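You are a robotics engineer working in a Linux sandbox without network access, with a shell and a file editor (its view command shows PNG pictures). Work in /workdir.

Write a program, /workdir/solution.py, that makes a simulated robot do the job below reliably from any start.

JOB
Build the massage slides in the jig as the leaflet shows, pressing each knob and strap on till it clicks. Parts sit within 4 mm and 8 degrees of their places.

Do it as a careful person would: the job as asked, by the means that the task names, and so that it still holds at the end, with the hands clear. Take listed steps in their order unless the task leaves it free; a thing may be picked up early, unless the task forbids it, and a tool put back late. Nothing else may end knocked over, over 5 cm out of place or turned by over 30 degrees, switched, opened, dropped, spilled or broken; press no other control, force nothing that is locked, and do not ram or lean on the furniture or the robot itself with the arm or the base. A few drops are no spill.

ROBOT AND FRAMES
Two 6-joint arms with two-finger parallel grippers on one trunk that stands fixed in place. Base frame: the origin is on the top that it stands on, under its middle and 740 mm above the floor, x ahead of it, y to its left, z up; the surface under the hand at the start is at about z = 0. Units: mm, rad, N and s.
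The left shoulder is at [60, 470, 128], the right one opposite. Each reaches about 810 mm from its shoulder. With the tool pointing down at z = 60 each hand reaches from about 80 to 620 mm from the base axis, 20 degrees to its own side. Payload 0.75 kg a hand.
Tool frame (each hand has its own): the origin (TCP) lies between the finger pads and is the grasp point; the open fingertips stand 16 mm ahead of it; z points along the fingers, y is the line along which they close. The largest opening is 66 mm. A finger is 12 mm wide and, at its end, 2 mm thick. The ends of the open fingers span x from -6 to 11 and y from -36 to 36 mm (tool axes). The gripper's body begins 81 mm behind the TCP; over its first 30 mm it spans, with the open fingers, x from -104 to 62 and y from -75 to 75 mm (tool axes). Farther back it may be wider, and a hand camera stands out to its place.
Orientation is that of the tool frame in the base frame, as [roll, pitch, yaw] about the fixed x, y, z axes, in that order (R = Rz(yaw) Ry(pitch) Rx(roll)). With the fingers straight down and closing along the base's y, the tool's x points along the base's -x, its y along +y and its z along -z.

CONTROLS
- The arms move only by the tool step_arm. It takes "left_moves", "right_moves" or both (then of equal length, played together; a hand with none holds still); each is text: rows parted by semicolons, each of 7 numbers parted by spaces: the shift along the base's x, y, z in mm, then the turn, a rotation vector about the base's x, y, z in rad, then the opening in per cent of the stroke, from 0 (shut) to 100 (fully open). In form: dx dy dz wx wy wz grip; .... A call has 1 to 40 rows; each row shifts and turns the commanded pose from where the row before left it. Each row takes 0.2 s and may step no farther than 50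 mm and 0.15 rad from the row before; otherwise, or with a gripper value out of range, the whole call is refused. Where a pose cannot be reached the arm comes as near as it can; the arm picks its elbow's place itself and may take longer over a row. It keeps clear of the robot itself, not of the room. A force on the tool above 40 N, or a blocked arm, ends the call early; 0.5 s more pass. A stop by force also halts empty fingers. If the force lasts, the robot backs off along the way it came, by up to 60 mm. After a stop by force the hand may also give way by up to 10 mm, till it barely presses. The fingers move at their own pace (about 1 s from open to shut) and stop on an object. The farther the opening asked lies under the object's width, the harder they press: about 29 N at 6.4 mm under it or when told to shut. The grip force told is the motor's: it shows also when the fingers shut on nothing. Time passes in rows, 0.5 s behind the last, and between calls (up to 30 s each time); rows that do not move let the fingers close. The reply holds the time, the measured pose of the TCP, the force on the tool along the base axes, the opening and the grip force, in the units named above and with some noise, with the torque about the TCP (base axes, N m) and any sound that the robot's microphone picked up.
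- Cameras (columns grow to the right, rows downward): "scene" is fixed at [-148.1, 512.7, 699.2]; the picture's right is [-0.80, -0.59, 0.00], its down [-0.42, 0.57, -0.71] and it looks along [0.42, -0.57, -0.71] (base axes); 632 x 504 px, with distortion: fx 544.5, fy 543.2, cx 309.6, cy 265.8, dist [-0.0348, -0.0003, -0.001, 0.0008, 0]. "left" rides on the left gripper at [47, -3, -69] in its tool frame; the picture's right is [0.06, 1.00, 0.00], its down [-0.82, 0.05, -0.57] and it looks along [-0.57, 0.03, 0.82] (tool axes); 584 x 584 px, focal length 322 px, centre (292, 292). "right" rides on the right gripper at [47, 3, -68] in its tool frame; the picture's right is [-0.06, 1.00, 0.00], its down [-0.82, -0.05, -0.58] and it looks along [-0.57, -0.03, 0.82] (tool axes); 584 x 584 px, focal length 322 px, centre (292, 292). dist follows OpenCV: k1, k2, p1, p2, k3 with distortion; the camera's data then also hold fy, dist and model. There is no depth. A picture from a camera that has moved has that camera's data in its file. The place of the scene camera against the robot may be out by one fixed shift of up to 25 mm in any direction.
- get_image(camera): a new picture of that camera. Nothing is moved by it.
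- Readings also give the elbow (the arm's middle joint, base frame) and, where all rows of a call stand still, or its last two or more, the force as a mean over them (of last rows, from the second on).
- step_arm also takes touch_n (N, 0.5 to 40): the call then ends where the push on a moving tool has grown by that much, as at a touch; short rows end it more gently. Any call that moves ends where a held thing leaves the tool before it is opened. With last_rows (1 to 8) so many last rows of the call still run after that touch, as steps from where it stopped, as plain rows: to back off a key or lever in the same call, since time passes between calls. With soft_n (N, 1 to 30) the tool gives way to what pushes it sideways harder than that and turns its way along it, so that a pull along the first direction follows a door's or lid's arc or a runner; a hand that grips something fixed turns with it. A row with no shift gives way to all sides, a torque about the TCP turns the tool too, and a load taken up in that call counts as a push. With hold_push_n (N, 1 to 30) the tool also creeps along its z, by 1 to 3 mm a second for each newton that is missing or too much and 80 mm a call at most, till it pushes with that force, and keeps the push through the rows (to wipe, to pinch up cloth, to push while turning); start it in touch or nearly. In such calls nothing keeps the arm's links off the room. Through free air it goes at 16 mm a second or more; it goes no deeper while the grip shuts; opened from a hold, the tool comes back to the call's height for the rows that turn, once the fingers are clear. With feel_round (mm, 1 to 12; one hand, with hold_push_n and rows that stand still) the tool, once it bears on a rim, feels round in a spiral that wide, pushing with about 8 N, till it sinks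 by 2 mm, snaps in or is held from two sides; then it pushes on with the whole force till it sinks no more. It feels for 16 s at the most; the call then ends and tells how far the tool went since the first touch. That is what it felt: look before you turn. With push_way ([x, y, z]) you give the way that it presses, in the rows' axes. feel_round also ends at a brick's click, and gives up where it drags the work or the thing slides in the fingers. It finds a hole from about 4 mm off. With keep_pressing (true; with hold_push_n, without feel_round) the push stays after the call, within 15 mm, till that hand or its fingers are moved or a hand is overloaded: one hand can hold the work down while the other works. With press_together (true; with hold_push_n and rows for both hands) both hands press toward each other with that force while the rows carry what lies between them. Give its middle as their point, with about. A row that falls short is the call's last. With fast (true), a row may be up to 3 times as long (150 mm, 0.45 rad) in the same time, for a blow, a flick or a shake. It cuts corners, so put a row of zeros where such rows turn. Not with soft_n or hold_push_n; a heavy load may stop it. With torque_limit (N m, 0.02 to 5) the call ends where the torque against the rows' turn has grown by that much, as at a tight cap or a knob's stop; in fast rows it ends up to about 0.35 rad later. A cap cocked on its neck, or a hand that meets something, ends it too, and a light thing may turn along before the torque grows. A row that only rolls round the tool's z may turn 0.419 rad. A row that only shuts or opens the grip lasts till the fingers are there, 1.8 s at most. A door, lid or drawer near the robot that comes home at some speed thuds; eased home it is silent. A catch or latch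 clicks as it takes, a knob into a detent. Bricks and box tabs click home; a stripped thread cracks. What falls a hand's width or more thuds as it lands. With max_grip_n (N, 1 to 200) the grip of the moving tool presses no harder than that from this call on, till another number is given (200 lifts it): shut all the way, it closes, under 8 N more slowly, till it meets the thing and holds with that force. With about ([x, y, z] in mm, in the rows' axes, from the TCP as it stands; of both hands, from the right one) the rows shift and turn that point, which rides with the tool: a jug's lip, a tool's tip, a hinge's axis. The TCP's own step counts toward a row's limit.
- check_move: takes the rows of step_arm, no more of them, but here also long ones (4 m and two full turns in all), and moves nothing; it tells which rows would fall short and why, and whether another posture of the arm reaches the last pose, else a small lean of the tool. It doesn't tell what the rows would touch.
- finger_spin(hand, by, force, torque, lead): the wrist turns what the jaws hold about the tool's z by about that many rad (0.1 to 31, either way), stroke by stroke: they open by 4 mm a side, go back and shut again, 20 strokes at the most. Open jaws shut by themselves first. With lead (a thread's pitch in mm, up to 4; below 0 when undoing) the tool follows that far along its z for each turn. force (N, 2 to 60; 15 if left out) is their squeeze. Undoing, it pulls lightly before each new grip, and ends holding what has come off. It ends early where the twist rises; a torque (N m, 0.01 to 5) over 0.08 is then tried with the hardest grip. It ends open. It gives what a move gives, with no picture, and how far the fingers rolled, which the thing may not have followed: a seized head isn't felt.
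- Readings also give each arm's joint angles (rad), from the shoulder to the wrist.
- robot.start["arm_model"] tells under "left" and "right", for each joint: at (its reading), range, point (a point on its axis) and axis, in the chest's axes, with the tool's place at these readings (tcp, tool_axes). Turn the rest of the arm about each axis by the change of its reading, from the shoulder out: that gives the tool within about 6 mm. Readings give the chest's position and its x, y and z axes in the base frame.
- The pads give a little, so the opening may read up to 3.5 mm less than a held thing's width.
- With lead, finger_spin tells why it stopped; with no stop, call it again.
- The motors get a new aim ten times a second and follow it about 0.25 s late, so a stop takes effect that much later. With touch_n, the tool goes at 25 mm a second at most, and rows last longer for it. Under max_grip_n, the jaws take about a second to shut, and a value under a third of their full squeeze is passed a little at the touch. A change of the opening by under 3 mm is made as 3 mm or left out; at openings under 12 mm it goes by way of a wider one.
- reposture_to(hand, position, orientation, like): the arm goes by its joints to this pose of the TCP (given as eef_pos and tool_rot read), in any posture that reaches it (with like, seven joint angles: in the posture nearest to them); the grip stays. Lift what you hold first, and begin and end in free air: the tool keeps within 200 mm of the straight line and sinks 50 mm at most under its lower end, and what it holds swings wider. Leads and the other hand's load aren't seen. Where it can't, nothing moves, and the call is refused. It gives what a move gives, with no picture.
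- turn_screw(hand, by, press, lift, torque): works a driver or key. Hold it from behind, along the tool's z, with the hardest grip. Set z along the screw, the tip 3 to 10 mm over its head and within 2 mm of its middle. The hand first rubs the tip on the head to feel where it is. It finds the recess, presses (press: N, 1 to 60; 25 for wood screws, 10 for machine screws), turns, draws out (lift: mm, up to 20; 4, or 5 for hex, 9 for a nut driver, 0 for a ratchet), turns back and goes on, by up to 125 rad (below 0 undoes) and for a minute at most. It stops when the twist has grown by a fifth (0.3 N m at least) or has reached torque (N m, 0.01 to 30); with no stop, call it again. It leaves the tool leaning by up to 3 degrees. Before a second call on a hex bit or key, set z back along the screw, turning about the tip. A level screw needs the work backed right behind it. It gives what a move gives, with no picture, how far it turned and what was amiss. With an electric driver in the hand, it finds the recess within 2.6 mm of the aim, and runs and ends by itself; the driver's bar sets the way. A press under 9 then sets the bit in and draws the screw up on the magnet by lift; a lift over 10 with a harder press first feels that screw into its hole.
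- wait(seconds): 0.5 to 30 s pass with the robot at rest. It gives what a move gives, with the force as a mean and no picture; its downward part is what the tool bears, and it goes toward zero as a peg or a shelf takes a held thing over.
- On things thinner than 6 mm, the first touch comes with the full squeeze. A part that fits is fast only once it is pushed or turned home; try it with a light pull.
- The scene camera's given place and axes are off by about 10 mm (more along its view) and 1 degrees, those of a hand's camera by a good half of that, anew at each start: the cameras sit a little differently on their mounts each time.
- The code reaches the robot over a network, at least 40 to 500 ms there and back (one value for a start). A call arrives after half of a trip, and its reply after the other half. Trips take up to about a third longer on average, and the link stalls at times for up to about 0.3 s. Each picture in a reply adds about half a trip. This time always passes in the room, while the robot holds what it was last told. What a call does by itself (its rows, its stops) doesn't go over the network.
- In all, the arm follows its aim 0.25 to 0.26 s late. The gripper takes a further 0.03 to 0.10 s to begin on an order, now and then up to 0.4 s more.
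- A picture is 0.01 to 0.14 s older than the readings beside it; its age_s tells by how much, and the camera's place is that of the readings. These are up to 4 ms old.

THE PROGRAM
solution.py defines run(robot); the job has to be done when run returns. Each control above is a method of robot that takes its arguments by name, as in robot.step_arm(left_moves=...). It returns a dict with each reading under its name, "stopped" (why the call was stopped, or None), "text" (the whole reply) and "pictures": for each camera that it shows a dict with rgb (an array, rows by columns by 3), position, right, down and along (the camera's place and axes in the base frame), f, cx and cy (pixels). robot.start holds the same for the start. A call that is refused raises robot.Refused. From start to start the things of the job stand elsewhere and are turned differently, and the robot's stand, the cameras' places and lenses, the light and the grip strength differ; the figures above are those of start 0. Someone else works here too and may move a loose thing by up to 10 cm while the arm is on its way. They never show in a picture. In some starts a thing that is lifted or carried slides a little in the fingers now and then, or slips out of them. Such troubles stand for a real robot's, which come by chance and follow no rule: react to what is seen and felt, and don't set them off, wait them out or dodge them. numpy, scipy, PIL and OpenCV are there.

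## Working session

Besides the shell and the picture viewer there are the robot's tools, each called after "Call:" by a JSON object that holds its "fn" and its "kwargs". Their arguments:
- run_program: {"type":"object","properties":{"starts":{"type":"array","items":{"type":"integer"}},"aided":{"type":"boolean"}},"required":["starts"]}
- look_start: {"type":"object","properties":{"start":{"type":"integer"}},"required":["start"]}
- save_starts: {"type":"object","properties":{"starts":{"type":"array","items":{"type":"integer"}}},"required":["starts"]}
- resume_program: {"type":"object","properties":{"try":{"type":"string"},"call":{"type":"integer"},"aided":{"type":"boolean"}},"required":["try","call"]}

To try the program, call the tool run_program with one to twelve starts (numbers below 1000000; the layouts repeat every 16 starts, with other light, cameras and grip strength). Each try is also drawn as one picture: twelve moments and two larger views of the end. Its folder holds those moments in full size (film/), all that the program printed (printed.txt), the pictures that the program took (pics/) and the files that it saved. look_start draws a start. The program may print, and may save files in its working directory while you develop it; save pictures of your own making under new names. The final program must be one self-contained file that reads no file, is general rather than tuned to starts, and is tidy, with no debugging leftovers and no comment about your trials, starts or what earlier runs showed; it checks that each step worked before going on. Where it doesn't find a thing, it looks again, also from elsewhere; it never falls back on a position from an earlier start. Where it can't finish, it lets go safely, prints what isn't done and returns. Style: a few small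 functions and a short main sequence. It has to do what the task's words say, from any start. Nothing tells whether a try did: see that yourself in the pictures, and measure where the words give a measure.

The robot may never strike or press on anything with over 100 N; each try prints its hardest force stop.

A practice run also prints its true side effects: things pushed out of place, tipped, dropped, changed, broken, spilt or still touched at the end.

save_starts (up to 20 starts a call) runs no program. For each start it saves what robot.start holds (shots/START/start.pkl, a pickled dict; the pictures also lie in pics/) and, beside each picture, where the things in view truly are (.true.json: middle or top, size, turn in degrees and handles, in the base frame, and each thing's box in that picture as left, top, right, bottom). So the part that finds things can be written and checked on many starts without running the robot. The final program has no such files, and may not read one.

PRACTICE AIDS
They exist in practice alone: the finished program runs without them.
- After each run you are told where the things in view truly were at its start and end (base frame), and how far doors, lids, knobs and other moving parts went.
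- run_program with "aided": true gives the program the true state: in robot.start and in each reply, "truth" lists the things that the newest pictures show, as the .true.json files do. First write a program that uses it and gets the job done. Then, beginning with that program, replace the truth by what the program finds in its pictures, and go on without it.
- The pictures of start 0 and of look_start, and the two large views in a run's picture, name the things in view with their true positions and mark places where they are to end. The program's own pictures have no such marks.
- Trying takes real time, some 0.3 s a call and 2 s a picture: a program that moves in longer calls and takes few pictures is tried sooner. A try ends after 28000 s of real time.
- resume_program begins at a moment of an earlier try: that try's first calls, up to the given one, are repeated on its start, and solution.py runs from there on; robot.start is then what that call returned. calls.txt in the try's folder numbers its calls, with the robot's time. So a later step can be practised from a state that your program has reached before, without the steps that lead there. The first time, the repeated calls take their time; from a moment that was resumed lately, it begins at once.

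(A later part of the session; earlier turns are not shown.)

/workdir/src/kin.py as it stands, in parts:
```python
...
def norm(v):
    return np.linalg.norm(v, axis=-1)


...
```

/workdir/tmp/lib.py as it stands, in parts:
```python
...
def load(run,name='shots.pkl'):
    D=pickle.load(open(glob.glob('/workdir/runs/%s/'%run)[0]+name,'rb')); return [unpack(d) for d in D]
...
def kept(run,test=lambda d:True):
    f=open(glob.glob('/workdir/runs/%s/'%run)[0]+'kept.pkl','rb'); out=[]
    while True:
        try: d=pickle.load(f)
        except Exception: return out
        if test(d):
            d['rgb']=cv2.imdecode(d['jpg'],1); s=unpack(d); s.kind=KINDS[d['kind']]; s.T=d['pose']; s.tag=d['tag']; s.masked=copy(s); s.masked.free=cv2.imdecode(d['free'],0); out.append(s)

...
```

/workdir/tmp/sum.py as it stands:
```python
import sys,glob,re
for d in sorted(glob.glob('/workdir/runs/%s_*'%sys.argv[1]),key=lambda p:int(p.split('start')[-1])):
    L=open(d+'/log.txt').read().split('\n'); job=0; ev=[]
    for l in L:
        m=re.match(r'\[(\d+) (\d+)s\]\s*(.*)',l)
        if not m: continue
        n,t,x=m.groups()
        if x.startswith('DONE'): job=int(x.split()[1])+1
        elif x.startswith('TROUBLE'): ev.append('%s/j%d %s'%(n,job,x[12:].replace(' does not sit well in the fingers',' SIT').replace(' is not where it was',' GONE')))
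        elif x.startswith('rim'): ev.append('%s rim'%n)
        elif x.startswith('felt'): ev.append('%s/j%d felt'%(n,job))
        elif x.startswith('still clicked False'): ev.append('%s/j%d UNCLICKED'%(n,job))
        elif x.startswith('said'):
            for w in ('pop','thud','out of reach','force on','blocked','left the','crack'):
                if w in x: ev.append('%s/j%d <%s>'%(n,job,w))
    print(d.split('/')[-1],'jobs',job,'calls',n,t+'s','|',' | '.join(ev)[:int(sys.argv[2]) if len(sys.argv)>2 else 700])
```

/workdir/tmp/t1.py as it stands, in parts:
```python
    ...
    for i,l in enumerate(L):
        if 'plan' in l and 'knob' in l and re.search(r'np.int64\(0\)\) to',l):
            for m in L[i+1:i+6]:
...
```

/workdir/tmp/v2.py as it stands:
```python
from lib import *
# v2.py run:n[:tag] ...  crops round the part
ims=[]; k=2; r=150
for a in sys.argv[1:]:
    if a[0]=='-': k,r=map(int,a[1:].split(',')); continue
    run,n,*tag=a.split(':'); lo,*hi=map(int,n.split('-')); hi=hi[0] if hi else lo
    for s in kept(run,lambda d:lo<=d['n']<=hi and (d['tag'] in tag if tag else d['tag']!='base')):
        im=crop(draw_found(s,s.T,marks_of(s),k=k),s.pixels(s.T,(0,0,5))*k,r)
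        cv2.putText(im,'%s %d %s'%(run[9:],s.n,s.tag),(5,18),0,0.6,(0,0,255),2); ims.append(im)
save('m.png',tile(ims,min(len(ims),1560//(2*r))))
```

View /workdir/tmp/m.png

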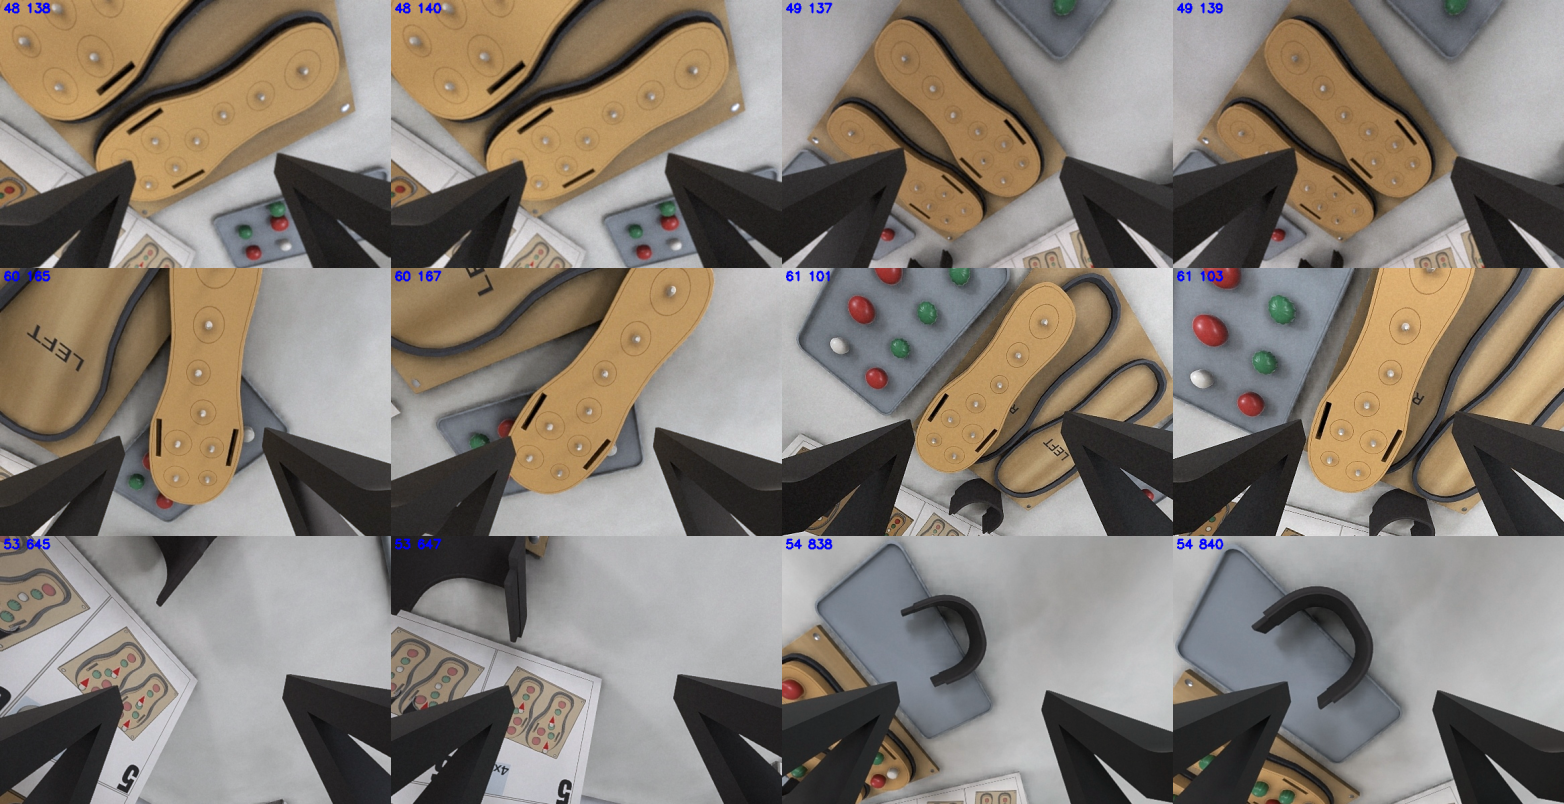

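```bash
cd /workdir/tmp; grep -c "left the" ../runs/024_*/log.txt; awk -F'[][ ]' '$2>520' ../runs/024_start50/log.txt | grep -v "down\|push\|base" | cut -c1-190 | sed 's/np.int64//g; s/array//' | head -120
```

```text
../runs/024_start48/log.txt:0
../runs/024_start49/log.txt:0
../runs/024_start50/log.txt:0
../runs/024_start51/log.txt:0
../runs/024_start53/log.txt:0
../runs/024_start54/log.txt:0
../runs/024_start55/log.txt:0
../runs/024_start57/log.txt:0
../runs/024_start59/log.txt:0
../runs/024_start60/log.txt:0
../runs/024_start61/log.txt:0
../runs/024_start62/log.txt:0
[521 940s]   held 0.91 [-0.    0.08 -0.   -0.   -0.    0.  ] [ 3.46 -0.06 19.91] open 18.4
[526 943s]   held 0.95 [-0.05  0.03 -0.   -0.   -0.    0.  ] [ 3.46  0.   19.91] open 18.4
[534 948s]    said: ['heard: snap']
[537 950s] DONE 11 green knob
[537 950s]   plan green knob 0 cost 1.03 1.18 grip ((1), (1)) to 1 [333.44 -86.28  29.77] -90.31
[541 953s]   lying green knob 0.95 74 [ 3.88 -1.85 -0.01  0.    0.   -0.03] truth (([-3.38, -3.79, -0.29]), 0)
[556 961s]   gripped 0.0 [-1.3 -1.5 29.8] [-4.05  1.58 -8.65 -0.   -0.01 -0.01]
[556 961s] TROUBLE the fingers shut beside the green knob
[564 966s]   hunt ['green knob'] [284.29  93.53   0.  ]
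[566 969s]   found green knob [275.66  81.15  11.3 ] 0.86 42 truth (([-3.66, -3.15, -0.3 ]), 0)
[566 969s]   plan green knob 0 cost 1.53 1.68 grip ((1), (1)) to 1 [333.44 -86.28  29.77] -90.31
[568 971s]   lying green knob 0.87 68 [-0.07  0.5  -0.02  0.    0.   -0.01] truth (([-3.59, -3.64, -0.28]), 0)
[577 977s]   gripped 0.0 [-1.3 -6.9 29.4] [-4.27  0.48 -8.58  0.01 -0.02 -0.02]
[577 977s] TROUBLE the fingers shut beside the green knob
[585 982s]   hunt ['green knob'] [275.26  82.57   0.  ]
[587 986s]   found green knob [361.04  26.13  11.29] 0.97 61 truth (([-3.04, -4.13, -0.29]), 0)
[587 986s]   plan green knob 0 cost 1.53 0.14 grip ((1), (0)) to 1 [333.44 -86.28  29.77] -90.31
[589 989s]   lying green knob 1.0 48 [ 1.44 -0.09 -0.01 -0.    0.   -0.01] truth (([-4.48, -4.03, -0.28]), 0)
[593 991s]   gripped 18.7 [-4.3 -7.   2.7] [-0.97  1.02  2.38  0.   -0.    0.  ]
[595 993s]   held 0.9 [ 0.93 -0.48  0.23  0.    0.   -0.  ] [ 2.23 -0.1  19.05] open 18.7
[595 996s] DROP [326.9, -76.2, 80.8] 18.7
[598 997s] TROUBLE the right arm was stopped
[604 1000s]   hunt ['green knob'] [325.04 -66.42   0.  ]
[607 1003s]   found green knob [323.18 -65.21  37.3 ] 0.98 44 truth (([-4.18, -3.79,  0.7 ]), 0)
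[607 1003s]   plan green knob 0 cost 0.53 0.64 grip ((1), (0)) to 1 [333.44 -86.28  29.77] -90.31
[609 1005s]   lying green knob 1.0 48 [ 0.27  0.53  0.   -0.   -0.   -0.  ] truth (([-4.45, -4.31,  0.7 ]), 0)
[612 1007s]   gripped 18.4 [2.1 2.3 8.7] [-0.19  0.97  0.64  0.   -0.    0.  ]
[614 1009s]   held 0.9 [-0.93 -0.15  0.7  -0.   -0.    0.  ] [ 2.9   0.35 18.76] open 18.4
[616 1011s]   held 0.88 [ 0.18 -0.36  0.   -0.    0.   -0.  ] [ 3.13  0.02 18.76] open 18.4
[618 1012s]   held 0.98 [-0.04  0.01  0.   -0.    0.    0.  ] [ 3.14  0.06 18.76] open 18.4
[625 1017s]    said: ['heard: snap']
[628 1019s] DONE 12 green knob
[628 1019s]   plan green knob 0 cost 1.02 1.04 grip ((1), (1)) to 1 [367.29 -73.2   29.95] -90.47
[631 1021s]   lying green knob 0.22 17 [ 8.27 -1.99  0.    0.    0.   -0.  ] truth None
[631 1021s] TROUBLE the green knob is not where it was
[631 1021s]   hunt ['green knob'] [377.67  45.04   0.  ]
[633 1023s]   found green knob [266.01  72.62  11.29] 0.88 69 truth (([-4.01, -2.62, -0.29]), 0)
[633 1024s]   plan green knob 0 cost 1.55 0.04 grip ((1), (0)) to 1 [367.29 -73.2   29.95] -90.47
[635 1027s]   lying green knob 0.98 44 [-0.01  0.15 -0.01 -0.   -0.    0.  ] truth (([-4.  , -2.77, -0.29]), 0)
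[645 1033s]    said: ['stopped in row 2 (right hand): the force on the tool passed its limit at 40 N (the readings are from after the stop); the commanded pose is now the measured one']
[645 1033s] TROUBLE the right arm was stopped
[645 1033s]   plan green knob 0 cost 2.07 0.54 grip ((1), (0)) to 1 [367.29 -73.2   29.95] -90.47
[650 1036s]   lying green knob 1.0 48 [ 1.57  4.88 -0.02 -0.    0.    0.04] truth (([-3.57, -2.65, -0.27]), 0)
[665 1044s]   gripped 0.0 [ 1.1  3.5 32.4] [  2.62  -0.94 -10.2   -0.01   0.01  -0.  ]
[665 1044s] TROUBLE the fingers shut beside the green knob
[672 1048s]   hunt ['green knob'] [265.27  77.79   0.  ]
[675 1053s]   found green knob [253.78  64.14  11.29] 0.91 71 truth (([-2.78, -3.14, -0.29]), 0)
[675 1053s]   plan green knob 0 cost 1.53 1.54 grip ((1), (1)) to 1 [367.29 -73.2   29.95] -90.47
[679 1056s]   lying green knob 0.95 74 [ 0.22  0.36 -0.02  0.   -0.    0.01] truth (([-2.99, -3.49, -0.27]), 0)
[688 1061s]    said: ['stopped in row 1 (right hand): the force on the tool passed its limit at 43 N (the readings are from after the stop); the commanded pose is now the measured one']
[688 1061s]   gripped 9.9 [1.1 2.3 0.3] [-3.54  1.85 -8.25  0.   -0.01 -0.02]
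[693 1063s] TROUBLE the green knob has slipped out of the fingers
[697 1065s]   hunt ['green knob'] [250.66  63.63   0.  ]
[700 1069s]   found green knob [252.99  70.6   11.29] 0.98 44 truth (([-2.99, -2.6 , -0.29]), 0)
[700 1069s]   plan green knob 0 cost 2.51 2.04 grip ((1), (0)) to 1 [367.29 -73.2   29.95] -90.47
[702 1072s]   lying green knob 0.96 43 [ 0.55 -0.12 -0.01 -0.    0.    0.01] truth (([-3.53, -2.47, -0.28]), 0)
[714 1077s]   gripped 18.0 [-0.3 -0.5  3.1] [ 1.09  1.9   0.27  0.   -0.   -0.  ]
[716 1078s]   held 0.92 [ 0.47 -0.26 -1.19 -0.    0.   -0.  ] [ 1.08 -0.05 20.29] open 18.0
[716 1081s] DROP [328.4, -10.2, 74.0] 18.0
[719 1082s] TROUBLE the right arm was stopped
[725 1084s]   hunt ['green knob'] [327.67  -0.08   0.  ]
[728 1086s]   found green knob [310.19  58.08  11.29] 0.78 123 truth (([-3.19, -3.08,  0.71]), 170)
[728 1086s]   plan green knob 0 cost inf inf grip ((0), (0)) to 1 [367.29 -73.2   29.95] -90.47
[728 1089s]   plan green knob 700 cost 1.6 20.69 grip ((1), (8)) to 372 [  62.7  -666.81    9.85] 0.0
[731 1093s]   lying green knob 0.95 147 [ 1.06  0.65  0.    0.    0.   -0.  ] truth (([-4.24, -2.42,  0.71]), 170)
[740 1096s]   gripped 17.7 [-1.8 -2.7  1.2] [ 1.19  0.15 -0.1   0.01 -0.    0.  ]
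[742 1099s]   slid? 1.0 1.0
[742 1099s]   held 1.0 [-0.55  0.06  1.21  0.02 -0.03  0.01] [ 4.82 -0.25 10.31] open 17.7
[746 1112s]   slid? 0.57 0.76
[746 1112s]   held 0.76 [ 0.97 -0.32 -1.83 -0.02 -0.04 -0.  ] [5.44 0.65 8.53] open 17.7
[757 1118s]   lying green knob 0.9 73 [-2.29  3.37 10.26 -0.68  2.52 -1.27] truth (([-10.17,  -2.18,   0.09]), 90)
[757 1119s]   plan green knob 0 cost inf inf grip ((0), (0)) to 1 [367.29 -73.2   29.95] -90.47
[757 1122s]   plan green knob 700 cost 1.14 20.21 grip ((1), (5)) to 124 [ 473.65 -660.49    9.85] -120.0
[760 1125s]   lying green knob 0.91 71 [ 0.06  6.03  9.41  2.21  0.   -0.  ] truth (([-11.37,  -0.3 ,   0.14]), 90)
[760 1125s] TROUBLE the green knob has been moved
[760 1125s]   plan green knob 0 cost inf inf grip ((0), (0)) to 1 [367.29 -73.2   29.95] -90.47
[760 1128s]   plan green knob 700 cost 1.81 12.08 grip ((1), (4)) to 98 [ 270.   -586.81    0.  ] 0.0
[763 1133s]   lying green knob 0.89 73 [-0.01  6.02 -1.75  0.99 -0.   -0.  ] truth (([-6.36, -0.22,  0.13]), 90)
[763 1133s] TROUBLE the green knob has been moved
[763 1133s]   plan green knob 0 cost inf inf grip ((0), (0)) to 1 [367.29 -73.2   29.95] -90.47
[763 1136s]   plan green knob 700 cost 1.17 12.83 grip ((1), (3)) to 481 [ 390.   -586.81    0.  ] 0.0
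[766 1139s]   lying green knob 1.0 67 [ 0.   -1.63  4.7  -1.    0.    0.  ] truth (([-10.85,  -1.63,   0.13]), 90)
[766 1139s] TROUBLE the green knob has been moved
[766 1139s]   plan green knob 0 cost inf inf grip ((0), (0)) to 1 [367.29 -73.2   29.95] -90.47
[766 1142s]   plan green knob 700 cost 2.31 12.58 grip ((1), (4)) to 169 [ 270.   -586.81    0.  ] 0.0
[768 1146s]   lying green knob 0.88 72 [-0.    4.84 -1.06  1.02 -0.   -0.  ] truth (([-6.37, -0.17,  0.13]), 90)
[768 1146s] TROUBLE the green knob has been moved
[768 1146s]   plan green knob 0 cost inf inf grip ((0), (0)) to 1 [367.29 -73.2   29.95] -90.47
[768 1149s]   plan green knob 700 cost 1.66 13.33 grip ((1), (3)) to 327 [ 350.   -546.81    0.  ] 0.0
[770 1152s]   lying green knob 0.99 66 [ 0.   -1.78  5.04 -1.01  0.    0.  ] truth (([-10.94,  -1.22,   0.13]), 90)
[770 1152s] TROUBLE the green knob has been moved
[770 1152s]   plan green knob 0 cost inf inf grip ((0), (0)) to 1 [367.29 -73.2   29.95] -90.47
[770 1156s]   plan green knob 700 cost 3.81 14.08 grip ((1), (4)) to 155 [ 270.   -586.81    0.  ] 0.0
[772 1160s]   lying green knob 0.9 74 [-0.01  5.13 -0.86  1.01 -0.   -0.  ] truth (([-6.71, -0.12,  0.12]), 90)
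[772 1160s] TROUBLE the green knob has been moved
[772 1160s]   plan green knob 0 cost inf inf grip ((0), (0)) to 1 [367.29 -73.2   29.95] -90.47
[772 1162s]   plan green knob 700 cost 3.16 14.81 grip ((1), (3)) to 368 [ 350.   -626.81    0.  ] 0.0
[774 1166s]   lying green knob 0.99 66 [ 0.01 -1.97  4.57 -1.01  0.    0.  ] truth (([-10.86,  -1.44,   0.13]), 90)
[774 1166s] TROUBLE the green knob has been moved
[774 1166s]   plan green knob 0 cost inf inf grip ((0), (0)) to 1 [367.29 -73.2   29.95] -90.47
[774 1170s]   plan green knob 700 cost 6.31 16.58 grip ((1), (4)) to 631 [ 350.   -626.81    0.  ] 0.0
[776 1173s]   lying green knob 0.87 71 [-0.    5.14 -0.92  1.01 -0.   -0.  ] truth (([-6.52, -0.31,  0.13]), 90)
[776 1173s] TROUBLE the green knob has been moved
[776 1173s]   plan green knob 0 cost inf inf grip ((0), (0)) to 1 [367.29 -73.2   29.95] -90.47
[776 1175s]   plan green knob 700 cost 1.13 20.96 grip ((1), (6)) to 225 [ 106.35 -153.13    9.85] 60.0
[779 1180s]   lying green knob 0.95 74 [ 0.01 -2.24  5.72 -1.   -0.    0.  ] truth (([-11.08,  -0.46,   0.14]), 90)
[779 1180s] TROUBLE the green knob has been moved
[779 1180s]   plan green knob 0 cost inf inf grip ((0), (0)) to 1 [367.29 -73.2   29.95] -90.47
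[779 1184s]   plan green knob 700 cost 1.4 21.39 grip ((1), (7)) to 58 [186.35 206.87   9.85] 60.0
[781 1187s]   lying green knob 1.0 80 [-0.05 -0.16 -1.28 -0.03  0.   -0.  ] truth (([-9.79, -0.53,  0.09]), 90)
[791 1191s]   gripped 18.0 [2.5 3.7 3.2] [-0.95 -0.53  0.36  0.01 -0.    0.  ]
[793 1193s]   slid? 1.0 1.0
[793 1193s]   held 1.0 [-2.73 -0.6   2.36  0.01  0.01 -0.  ] [ 0.38 -0.06  8.92] open 18.0
[797 1206s]   slid? 1.0 1.0
[797 1206s]   held 1.0 [ 0.01  0.03 -0.02 -0.    0.   -0.  ] [ 0.35 -0.08  8.92] open 18.0
[808 1213s]   lying green knob 1.0 81 [-0.03  0.86 -0.93 -0.02  0.    0.  ] truth (([-2.22, -1.8 ,  0.1 ]), 90)
[808 1213s] Traceback (most recent call last):
<run_path>.Trouble: a green knob could not be put in its place
```

```bash
cd /workdir/tmp; grep -h -A8 '"name": ".*tray' ../shots/0/pics/*scene*.true.json 2>/dev/null | head -30; python3 - <<'EOF'
import json,glob
f=glob.glob('/workdir/shots/*/pics/*.true.json')
seen={}
for p in f:
    d=json.load(open(p))
    for t in (d if isinstance(d,list) else d.get('things',d.get('truth',[]))):
        seen.setdefault(t['name'],t)
for k,t in seen.items(): print({a:b for a,b in t.items() if a!='box'})
EOF
python3 v2.py -3,130 024_start50:541:lying 024_start50:568:lying 024_start50:635:lying 024_start50:679:lying 024_start50:742-781
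```

```text
{'name': 'left-foot massage sole', 'centre': [203.0, 292.0, 15.0], 'size': [92.0, 243.0, 29.0], 'yaw': -95.0, 'tilt': 0, 'foot_top_z': [0.0, 29.0]}
{'name': 'right-foot massage sole', 'centre': [431.0, -547.0, 15.0], 'size': [92.0, 243.0, 29.0], 'yaw': 68.0, 'tilt': 0, 'foot_top_z': [0.0, 29.0]}
{'name': 'large red knob', 'centre': [206.0, 79.0, 12.0], 'size': [24.0, 24.0, 16.0], 'yaw': -78.0, 'tilt': 0, 'foot_top_z': [4.0, 20.0]}
{'name': 'ribbed green knob', 'centre': [253.0, 89.0, 11.0], 'size': [20.0, 20.0, 15.0], 'yaw': -78.0, 'tilt': 0, 'foot_top_z': [4.0, 19.0]}
{'name': 'small white knob', 'centre': [197.0, 126.0, 11.0], 'size': [16.0, 16.0, 14.0], 'yaw': -78.0, 'tilt': 0, 'foot_top_z': [4.0, 18.0]}
{'name': 'sandal strap', 'centre': [553.0, 210.0, 26.0], 'size': [79.0, 52.0, 69.0], 'yaw': 172.0, 'tilt': 90, 'foot_top_z': [0.0, 52.0]}
```

View /workdir/tmp/m.png

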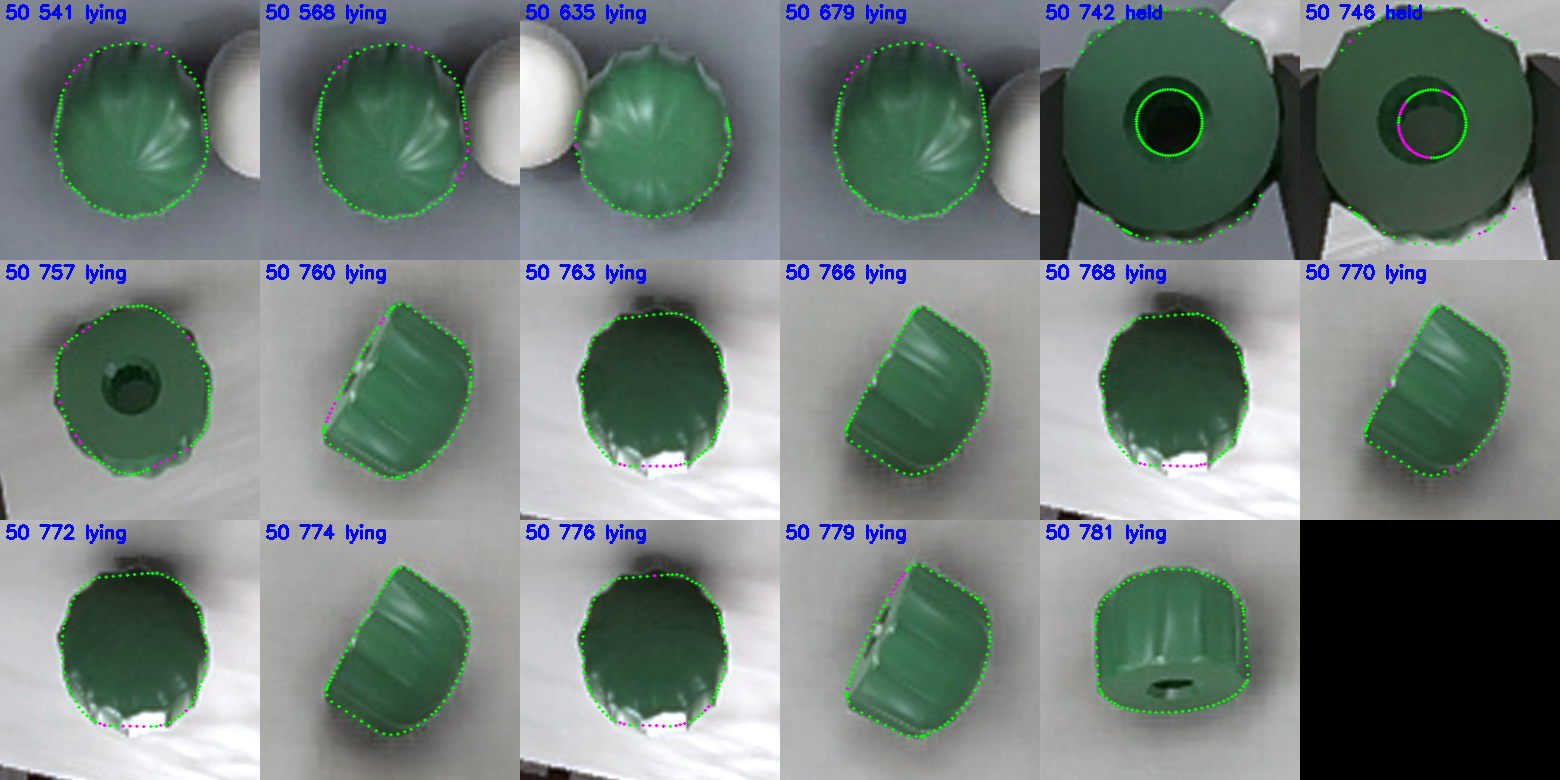

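```bash
cd /workdir/tmp; cat > l2.sh <<'EOF'
#!/bin/bash
# l2.sh RUN from to [grep-v]
awk -F'[][ ]' -v a=$2 -v b=$3 '$2>=a && $2<=b' ../runs/$1/log.txt | grep -v "${4:-down\|push\|base\|inf inf\|slid?}" | sed 's/np.int64//g; s/array//; s/ [0-9]*s\]/]/; s/  */ /g; s/\. / /g; s/-0 /0 /g' | cut -c1-150
EOF
chmod +x l2.sh; ./l2.sh 024_start57 250 440 | tail -42; echo; python3 sum.py 024 1500 | grep "t51\|t55\|t62"
```

```text
[321] held 0.97 [ 1.51 0.89 0.58 0 0 0 ] [ 1.24 0.03 19.08] open 18.3
[324] held 0.97 [ 0.11 0.02 0 0 0 0 ] [ 1.15 -0.04 19.08] open 18.3
[329] held 0.97 [-0.02 0.01 0 0 0 0 ] [ 1.15 -0.02 19.08] open 18.3
[336] said: ['heard: snap']
[339] DONE 8 green knob
[339] plan green knob 0 cost 0.03 0.03 grip ((1), (0)) to 1 [328.35 -60.79 30.02] -90.16
[341] lying green knob 1.0 49 [-0.01 0.32 -0.01 0 0 0.01] truth (([ 0.23, 0.75, -0.29]), 0)
[344] gripped 18.5 [-3.1 -2.1 3.1] [ 0.51 -0.77 1.57 0 0 0 ]
[346] held 1.0 [ 1.65 0.74 0.6 0 0 0 ] [ 0.82 0.05 18.53] open 18.5
[348] held 0.97 [ 0.07 0.02 0 0 0 0 ] [ 0.75 0.02 18.53] open 18.5
[350] held 1.0 [ 0.01 0.12 0 0 0 0 ] [ 0.66 0.09 18.53] open 18.5
[359] said: ['heard: snap']
[362] DONE 9 green knob
[362] plan green knob 0 cost 0.02 0.04 grip ((1), (0)) to 1 [361.95 -74.62 29.99] -90.28
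[364] lying green knob 0.98 48 [-0.19 -0.06 0 0 0 0.01] truth (([-0.46, 1.47, -0.29]), 0)
[367] gripped 18.5 [0.7 1.6 6.7] [ 0.31 -0.91 0.99 0.01 0 0 ]
[369] held 1.0 [ 0.75 0.97 -0.45 0 0 0 ] [ 1.36 -0.12 19.05] open 18.5
[369] DROP [363.7, -125.9, 72.9] 18.5
[372] TROUBLE the right arm was stopped
[377] hunt ['green knob'] [ 365.25 -127.04 0 ]
[380] found green knob [ 368.89 -130.07 7.3 ] 0.78 35 truth (([-1.89, -1.93, 5.7 ]), 50)
[380] plan green knob 0 cost 4.04 1.25 grip ((1), (1)) to 1 [361.95 -74.62 29.99] -90.28
[380] plan green knob 129 cost 4.04 1.25 grip ((1), (1)) to 1 [361.95 -74.62 29.99] -90.28
[382] lying green knob 0.81 63 [-1.6 1.96 0.02 0 0 0 ] truth (([-0.3 , -3.89, 5.68]), 50)
[391] gripped 18.7 [ -7.9 -13.6 22.4] [-1.02 0.31 -2.56 0 0 0 ]
[395] held 0.98 [ 0.99 -0.79 1.72 0 0 0 ] [ 3.97 0.12 20.93] open 18.5
[397] held 0.9 [ 0.27 0.01 0 0 0 0 ] [ 3.95 -0.15 20.93] open 18.5
[399] held 0.93 [ 0.22 0.13 0.03 0 0 0 ] [ 3.82 -0.37 20.93] open 18.5
[413] said: ['the right tool went since the first touch: [-3.1, -8.0, -5.7]', 'stopped in row 5 (right hand): it sank and bears again, or is held from
[413] felt 19 [ -3.22 -13.07 -7.94] [ 0.2 -0.1 6.7]
[414] said: ['the right tool went since the first touch: [1.7, 0.4, 0.2]']
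[415] felt 28 [ -1.23 -11.94 -6.74] [-0.6 -3 8.8]
[415] TROUBLE the green knob did not click
[427] plan green knob 0 cost 5.28 1.63 grip ((1), (1)) to 1 [361.57 -75.75 30.18] -90.54
[427] plan green knob 129 cost 5.28 1.63 grip ((1), (1)) to 1 [361.57 -75.75 30.18] -90.54
[429] lying green knob 0.82 66 [-0.11 0.24 6.78 1.24 1.18 -1.25] truth (([-0.37, 0.71, 3.15]), 145)
[429] TROUBLE the green knob has been moved
[429] plan green knob 700 cost 2.12 7.23 grip ((1), (4)) to 185 [ 270 -522.11 0 ] 0.0
[431] lying green knob 0.77 90 [ 0 4.85 13.69 2.48 0 0 ] truth (([-0.69, 1.36, 3.15]), 145)
[431] TROUBLE the green knob has been moved
[431] plan green knob 700 cost inf 7.33 grip ((0), (0)) to 219 [150 77.89 0 ] 0.0
[431] Traceback (most recent call last):

024_start51 jobs 20 calls 1078 1460s | 126/j1 left arm was stopped | 399/j8 right arm was stopped | 623/j15 right arm was stopped | 641/j15 right arm was stopped | 658/j15 fingers shut beside the white knob | 672/j15 fingers shut beside the white knob | 681/j15 white knob has been moved | 683/j15 white knob has been moved | 744/j16 right arm was stopped | 758/j16 white knob has been moved | 765/j16 white knob has been moved | 770/j16 white knob has been moved | 814/j17 white knob has been moved | 819/j17 white knob has been moved | 821/j17 white knob has been moved | 827/j17 white knob has been moved | 857/j17 white knob has been moved | 862/j17 white knob has been moved | 875/j17 left arm cannot reach its goal | 888/j17 white knob has been moved | 895/j17 white knob SIT
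024_start55 jobs 20 calls 1121 1543s | 167/j3 right arm was stopped | 184/j3 right arm was stopped | 225/j4 right arm was stopped | 234/j4 red knob GONE | 277/j5 left arm was stopped | 315/j5 red knob has been moved | 317/j5 red knob has been moved | 320/j5 red knob has been moved | 374/j6 red knob has been moved | 441/j7 right arm was stopped | 466/j7 right arm was stopped | 500/j7 red knob has been moved | 546/j7 red knob has been moved | 548/j7 red knob has been moved | 581/j7 right arm was stopped | 835/j16 left arm was stopped | 856/j16 left arm was stopped | 905/j17 left arm was stopped | 962/j18 right arm was stopped
024_start62 jobs 20 calls 1351 2046s | 208/j3 right arm was stopped | 457/j11 right arm was stopped | 523/j12 right arm was stopped | 558/j12 fingers shut beside the green knob | 567/j12 green knob has been moved | 569/j12 green knob has been moved | 655/j14 right arm was stopped | 664/j14 white knob has been moved | 674/j14 <force on> | 674/j14 right arm was stopped | 693/j14 white knob has slipped out of the fingers | 710/j14 white knob has been moved | 712/j14 white knob has been moved | 722/j14 right arm was stopped | 731/j14 white knob GONE | 741/j14 white knob has been moved | 765/j14 white knob GONE | 770/j14 white knob has been moved | 788 rim | 795 rim | 804 rim | 811 rim | 818 rim | 819/j14 felt | 821/j14 felt | 821/j14 white knob did not click | 835/j14 white knob has been moved | 848/j14 right arm was stopped | 886/j15 white knob GONE | 890/j15 white knob has been moved | 892/j15 white knob has been moved | 897/j15 fingers shut beside the white knob | 947/j15 right arm was stopped | 965/j15 right arm was stopped | 1033/j17 white knob has been moved | 1050 rim | 1058 rim | 1065 rim | 1073 rim | 1081 rim | 1083/j17 felt | 1084/j17 <pop> | 1085/j17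 felt | 1085/j17 white knob did not click | 1099/j17 white knob has been moved | 1127/j17 white knob has been moved | 1132/j17 white knob has been moved | 1169/j17 white knob has been moved | 1197/j18 strap has been moved
```

```bash
cd /workdir/tmp; python3 v2.py -1,195 024_start57:369-431; ./l2.sh 024_start57 399 415 zzz | head -20
```

```text
[399] held 0.93 [ 0.22 0.13 0.03 0 0 0 ] [ 3.82 -0.37 20.93] open 18.5
[399] base 0.97 188 [-0.16 0.11 0.03 0 0 0 ]
[400] down 9.5 [-0.16 -0.46 9.32] [0.5 1.3 3.6]
[401] down 7.5 [ 0.21 -0.07 6.74] [1.4 1.4 2.5]
[402] down 5.0 [0.14 0.37 6.24] [2.3 1.2 2.8]
[403] down 2.5 [-0.19 -0.06 2.65] [1.6 1 3 ]
[404] down 0.0 [0.15 0.39 1.76] [-2 -3.1 2.7]
[405] push [0.85 0.68 1.15] [-3.6 -3.7 6 ]
[406] push [1.09 0.32 0.96] [-1.9 -3.9 10.1]
[407] push [1.13 0.23 0.87] [ 1.8 1.4 17.5]
[408] push [ 0.99 -0.3 0.86] [-1.9 -2.5 17.7]
[409] push [ 0.84 -0.41 0.76] [-0.2 -0.6 21.6]
[410] push [ 1.58 -1.76 -0.93] [-1.2 -1.6 23.2]
[411] push [ 1.14 -2.2 -1.33] [-1.7 -0.9 26.7]
[412] push [ 1.02 -2.95 -1.93] [ 0.8 2.3 31.7]
[413] said: ['the right tool went since the first touch: [-3.1, -8.0, -5.7]', 'stopped in row 5 (right hand): it sank and bears again, or is held from
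[413] felt 19 [ -3.22 -13.07 -7.94] [ 0.2 -0.1 6.7]
[414] said: ['the right tool went since the first touch: [1.7, 0.4, 0.2]']
[415] felt 28 [ -1.23 -11.94 -6.74] [-0.6 -3 8.8]
[415] TROUBLE the green knob did not click
```

View /workdir/tmp/m.png

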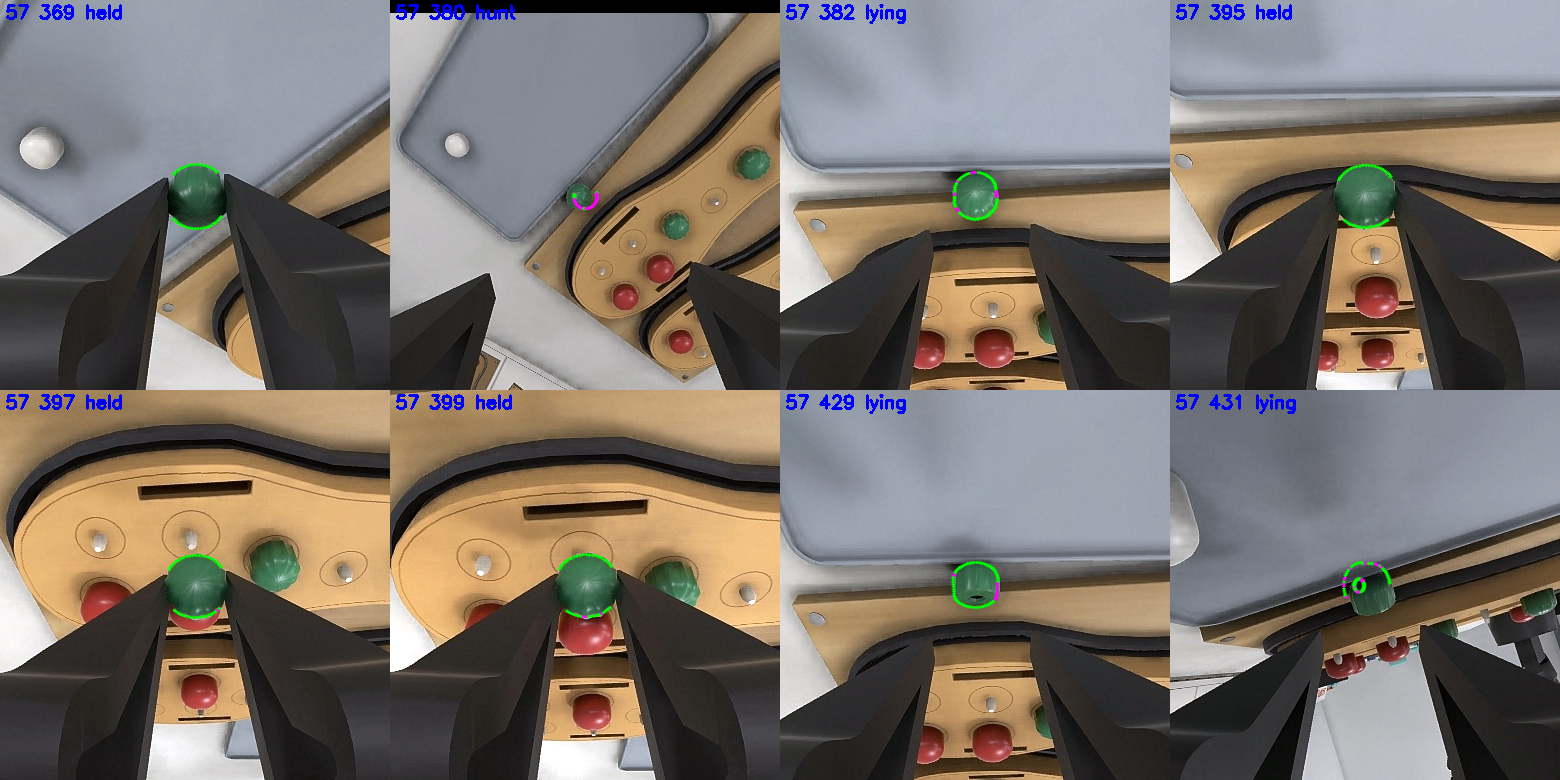

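```bash
cd /workdir/tmp; ./l2.sh 024_start51 620 900 "down\|push\|base\|inf inf\|slid?\|held\|hunt\|snap" | cut -c1-125 | sed 's/white knob//' | head -75
```

```text
[620] DROP [404.3, -513.5, 70.6] 14.8
[623] TROUBLE the right arm was stopped
[631] found  [ 393.13 -512.82 7.04] 0.79 60 truth (([ 6.87, 0.82, -0.04]), 0)
[631] plan  0 cost 0.54 0.55 grip ((1), (0)) to 1 [ 391.05 -175.31 29.75] -90.18
[633] lying  0.88 70 [ 0.29 0.09 -0.02 0 0 0 ] truth (([ 6.59, 0.73, -0.03]), 0)
[636] gripped 14.6 [-2.3 0.2 5.6] [ 1.39 -0.18 0.97 0 0 0 ]
[638] DROP [420.4, -223.2, 79.1] 14.6
[641] TROUBLE the right arm was stopped
[648] found  [ 457.57 -383.97 8.16] 0.81 69 truth (([ 8.43, -1.03, -0.16]), 90)
[648] plan  700 cost 4.62 8.1 grip ((1), (4)) to 593 [ 270 -579.92 0 ] 0.0
[651] lying  0.84 48 [ 0.03 -1.59 3.56 -0.01 0 0 ] truth (([ 8.76, -4.88, -0.13]), 90)
[658] gripped 0.0 [-1 0.1 1.9] [-0.26 -1.06 2.47 0 0 0 ]
[658] TROUBLE the fingers shut beside the 
[665] found  [ 465.8 -400.32 8.15] 0.88 70 truth (([ 8.2 , 0.32, -0.15]), 90)
[665] plan  700 cost 3.47 8.6 grip ((1), (4)) to 47 [ 270 -499.92 0 ] 0.0
[668] lying  0.67 33 [ 0.01 -3.03 8.91 -0.01 0 0 ] truth (([14.06, -7.01, -0.14]), 90)
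[672] gripped 0.0 [-3.3 -1.6 2.5] [ 1 1.97 1.16 -0.01 0 0 ]
[672] TROUBLE the fingers shut beside the 
[679] found  [ 463.98 -405.23 8.14] 0.82 66 truth (([ 8.02, 0.23, -0.14]), 90)
[679] plan  700 cost 1.79 8.78 grip ((1), (3)) to 566 [ 350 -619.92 0 ] 0.0
[681] lying  0.88 70 [ 8.14 0.43 4.77 1.91 -0.54 -1.91] truth (([6.31, 1.79, 0.95]), 90)
[681] TROUBLE the  has been moved
[681] plan  0 cost 1.03 1.05 grip ((1), (1)) to 1 [ 391.05 -175.31 29.75] -90.18
[683] lying  0.94 60 [ 3.75 -1.65 8.13 -1.9 0.55 1.9 ] truth (([ 8.49, -0.36, -0.13]), 90)
[683] TROUBLE the  has been moved
[683] plan  700 cost 2.28 10.28 grip ((1), (3)) to 33 [ 350 -619.92 0 ] 0.0
[685] lying  0.98 79 [ 0.01 1.09 -0.62 0.02 0 0 ] truth (([ 8.48, 0.78, -0.12]), 90)
[688] gripped 13.2 [-1.9 -0.7 2 ] [ 0.44 0.46 -0.46 0 0 0.01]
[705] lying  0.83 68 [-1.11 1.36 0.02 0 0 0 ] truth (([6.64, 1.91, 1.76]), 0)
[705] plan  0 cost 1.52 1.55 grip ((1), (1)) to 1 [ 391.05 -175.31 29.75] -90.18
[708] lying  0.88 70 [-1.04 -0.87 0.01 0 0 0 ] truth (([5.85, 0.81, 1.74]), 0)
[712] gripped 15.0 [-1.9 0 6.9] [ 0.4 -0.49 1.22 0 -0.01 0.01]
[730] DONE 15 
[730] plan  0 cost 1.43 1.09 grip ((1), (1)) to 1 [286.06 -47.3 29.89] -91.11
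[733] lying  0.94 75 [-3.71 -1.49 0 0 0 0 ] truth (([ 9.26, 1.78, -0.04]), 0)
[739] gripped 14.6 [0.7 0.5 4.4] [-0.31 0.48 -0.23 0 0 0 ]
[741] DROP [193.7, 69.0, 78.8] 14.6
[744] TROUBLE the right arm was stopped
[753] found  [190.44 84.29 11.05] 0.87 135 truth (([ 9.56, 2.71, -0.05]), 170)
[753] plan  0 cost inf 0.25 grip ((0), (0)) to 1 [286.06 -47.3 29.89] -91.11
[753] plan  700 cost 1.18 14.87 grip ((0), (8)) to 449 [356.11 143.61 8.15] -150.0
[758] lying  1.0 80 [ 2.91 -2.3 14.1 3.14 0.03 0 ] truth (([ 6.66, 0.39, -0.05]), 170)
[758] TROUBLE the  has been moved
[758] plan  0 cost 0.18 0.08 grip ((1), (0)) to 1 [286.06 -47.3 29.89] -91.11
[765] lying  0.91 142 [-3.58 -1.28 14.09 -3.14 -0.03 0 ] truth (([10.26, 1.64, -0.04]), 170)
[765] TROUBLE the  has been moved
[765] plan  0 cost inf 0.25 grip ((0), (0)) to 1 [286.06 -47.3 29.89] -91.11
[765] plan  700 cost 1.84 14.52 grip ((0), (7)) to 636 [186.47 293.98 8.15] 60.0
[770] lying  0.68 112 [10.97 5.27 5.97 0.93 -1.36 0.93] truth (([ 1.86, 0.25, -1.12]), 170)
[770] TROUBLE the  has been moved
[770] plan  0 cost 0.04 0.25 grip ((0), (0)) to 1 [286.06 -47.3 29.89] -91.11
[773] lying  1.0 80 [ 0.16 0.33 -0.03 0 0 0.01] truth (([ 5.16, 1.52, -0.01]), 0)
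[779] gripped 14.8 [-3.2 5.1 0.2] [ 0.62 0.27 -0.94 0 0.02 0 ]
[808] DONE 16 
[808] plan  700 cost 2.85 8.08 grip ((0), (4)) to 421 [ 70 -219.92 0 ] 0.0
[814] lying  0.9 65 [-0.06 -1.62 11.9 -1.6 0 0 ] truth (([ 8.62, -2.01, -1.17]), 170)
[814] TROUBLE the  has been moved
[814] plan  700 cost 1.36 14.21 grip ((0), (5)) to 573 [396.11 143.61 8.15] -150.0
[819] lying  0.89 139 [-5.93 4.63 5.89 0.32 1.55 0.32] truth (([ 5.69, 1.76, -0.05]), 170)
[819] TROUBLE the  has been moved
[819] plan  700 cost 1.18 14.84 grip ((0), (8)) to 96 [356.11 183.61 8.15] -150.0
[821] lying  0.95 76 [-0.81 -1.27 14.11 3.14 -0.01 0 ] truth (([ 6.51, 0.49, -0.04]), 170)
[821] TROUBLE the  has been moved
[821] plan  0 cost 0.17 0.06 grip ((1), (0)) to 1 [393.08 -30.66 29.2 ] -91.5
[827] lying  0.88 138 [-3.81 -1.29 14.1 -3.14 -0.01 0 ] truth (([10.3 , 1.84, -0.04]), 170)
[827] TROUBLE the  has been moved
[827] plan  700 cost 1.81 15.44 grip ((0), (7)) to 364 [356.11 183.61 8.15] -150.0
[833] lying  0.86 75 [ 4.76 -2.19 0.04 0 0 0.01] truth (([ 5.59, -0.45, -0.01]), 170)
[837] gripped 14.8 [ 4.9 -6.5 0.7] [-0.14 1.53 -0.21 0 0 0 ]
[853] lying  0.72 55 [-6.88 -3.22 2.24 -0.6 1.47 -0.21] truth (([2.89, 0.69, 0.95]), 90)
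[853] plan  0 cost 1.03 1.05 grip ((0), (1)) to 1 [393.08 -30.66 29.2 ] -91.5
[857] lying  1.0 77 [ 3.33 2.81 8.12 1.85 0.63 -1.85] truth (([ 5.16, 2.17, -0.13]), 90)
[857] TROUBLE the  has been moved
[857] plan  700 cost 1.85 7.12 grip ((1), (4)) to 428 [ 270 -499.92 0 ] 0.0
[862] lying  0.7 57 [-0.04 1.79 13.51 1.74 0 0 ] truth (([12.49, 1.29, -0.17]), 90)
```

```bash
cd /workdir/tmp; python3 v2.py -2,78 024_start51:645-895:lying 024_start62:660-780:lying
```

```text
(no output)
```

View /workdir/tmp/m.png

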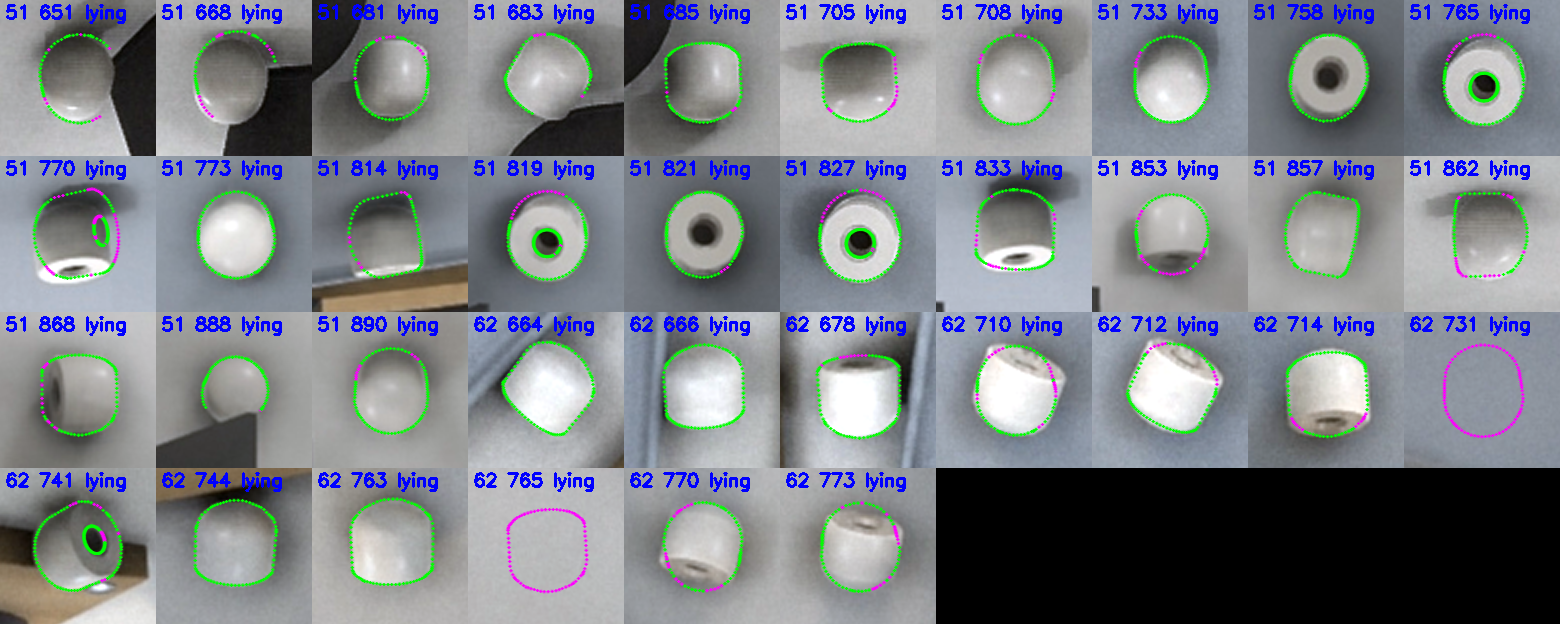

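```bash
cd /workdir/tmp; ./l2.sh 024_start62 1020 1100 "inf inf\|slid?\|down [0-9]*\.[05] \|base" | cut -c1-150 | sed 's/white knob//' | tail -42; cat > t3.py <<'EOF'
from lib import *
last=None
for s in kept('024_start62',lambda d:d['tag'] in('base','hunt') and d['n']>150):
    c=[(t['centre'],t['tilt']) for t in s.truth if (norm(np.array(t['centre'][:2])-(225,-244))<9 or norm(np.array(t['centre'][:2])-(261,-244))<9 or 'left-foot' in t['name'])]
    if c!=last and len(c)==3: print(s.n,c); last=c
EOF
python3 t3.py | tail -12
```

```text
[1024] push [0.7 0.07 0.05] [1.3 1.4 8.9]
[1025] push [ 0.71 -0.1 -0.09] [ 2.1 2 14.7]
[1026] said: ['heard: snap']
[1026] push [ 0.97 -0.06 -0.88] [ 4.4 3.9 15.4]
[1029] DONE 16 
[1029] plan  700 cost 1.82 14.55 grip ((1), (7)) to 695 [ 103.89 -665.43 8.15] 30.0
[1033] lying  0.7 58 [ 6.16 3.51 14.11 3.14 0 0 ] truth None
[1033] TROUBLE the  has been moved
[1033] plan  0 cost 0.03 0.27 grip ((1), (0)) to 1 [ 392.29 -228.11 30.35] -89.87
[1035] lying  1.0 80 [-4.3 5.6 -0.01 0 0 -0.02] truth None
[1039] gripped 14.3 [0.9 1.2 2.8] [ 0.77 -0.27 1.25 0 0 0 ]
[1041] held 0.88 [ 0.18 0.15 4.38 0 0 0 ] [ 2.06 -0.08 15.06] open 14.3
[1043] held 1.0 [0 0.01 0 0 0 0 ] [ 2.06 -0.07 15.06] open 14.3
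[1046] held 1.0 [ 0.01 -0.02 0 0 0 0 ] [ 2.06 -0.1 15.06] open 14.3
[1050] rim 0.5 0
[1053] held 1.0 [ 0.01 -0.01 0 0 0 0 ] [ 2.07 -0.11 15.06] open 14.3
[1058] rim 1.3 0
[1060] held 1.0 [-0.02 0.02 0 0 0 0 ] [ 2.07 -0.08 15.06] open 14.3
[1065] push [1.16 0.95 6.43] [-5.8 -2.6 13.5]
[1065] rim 0.5 1
[1068] held 1.0 [ 0 0.03 0 0 0 0 ] [ 2.05 -0.07 15.06] open 14.3
[1073] rim 0.5 -1
[1075] held 1.0 [ 0.01 -0.01 0 0 0 0 ] [ 2.04 -0.08 15.06] open 14.3
[1081] push [1.74 1.72 6.58] [-2.2 -1 12.5]
[1081] rim -0.3 0
[1082] said: ['the right tool went since the first touch: [-1.7, 6.2, -7.3]']
[1083] felt 19 [-0.53 8.31 -0.91] [-1.7 0.5 6.8]
[1084] said: ['the right tool went since the first touch: [0.2, 1.3, 1.2]', 'heard: pop, pop']
[1085] felt 28 [-0.72 9.52 0.24] [-1.7 -2.4 12.8]
[1085] TROUBLE the  did not click
[1089] down 20 [ 1.89 1.07 21.36] [1.5 0.5 2.5]
[1090] down 15 [ 0.27 0.89 14.93] [1.1 1.4 2.3]
[1091] down 10 [-0.57 0.29 8.08] [0 0 1.9]
[1092] down 6 [-0.17 -1.2 5.58] [-1.1 -1.5 2.3]
[1093] down 3 [ 0.12 -1.02 2.26] [2.5 2.2 2.5]
[1094] down 0 [ 0.12 -1.01 1.76] [ 4.4 3.7 12.7]
[1097] plan  0 cost 0.54 0.61 grip ((1), (0)) to 1 [ 392.91 -228.76 31.59] -89.79
[1099] lying  0.88 137 [-1.71 -2.09 12.34 -3.14 -0.06 0 ] truth None
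[1099] TROUBLE the  has been moved
[1099] plan  700 cost 1.8 16.71 grip ((0), (7)) to 594 [396.11 141.62 8.15] -150.0
478 [([319.0, -245.0, 24.0], 0), ([225.0, -245.0, 39.0], 0), ([261.0, -242.0, 67.0], 0)]
481 [([319.0, -245.0, 24.0], 0), ([225.0, -245.0, 39.0], 0), ([260.0, -244.0, 51.0], 1)]
530 [([319.0, -245.0, 24.0], 0), ([225.0, -245.0, 39.0], 0), ([261.0, -245.0, 39.0], 0)]
1181 [([321.0, -244.0, 24.0], 0), ([228.0, -243.0, 41.0], 0), ([264.0, -243.0, 40.0], 0)]
1253 [([320.0, -245.0, 24.0], 0), ([227.0, -243.0, 41.0], 0), ([263.0, -244.0, 40.0], 0)]
```

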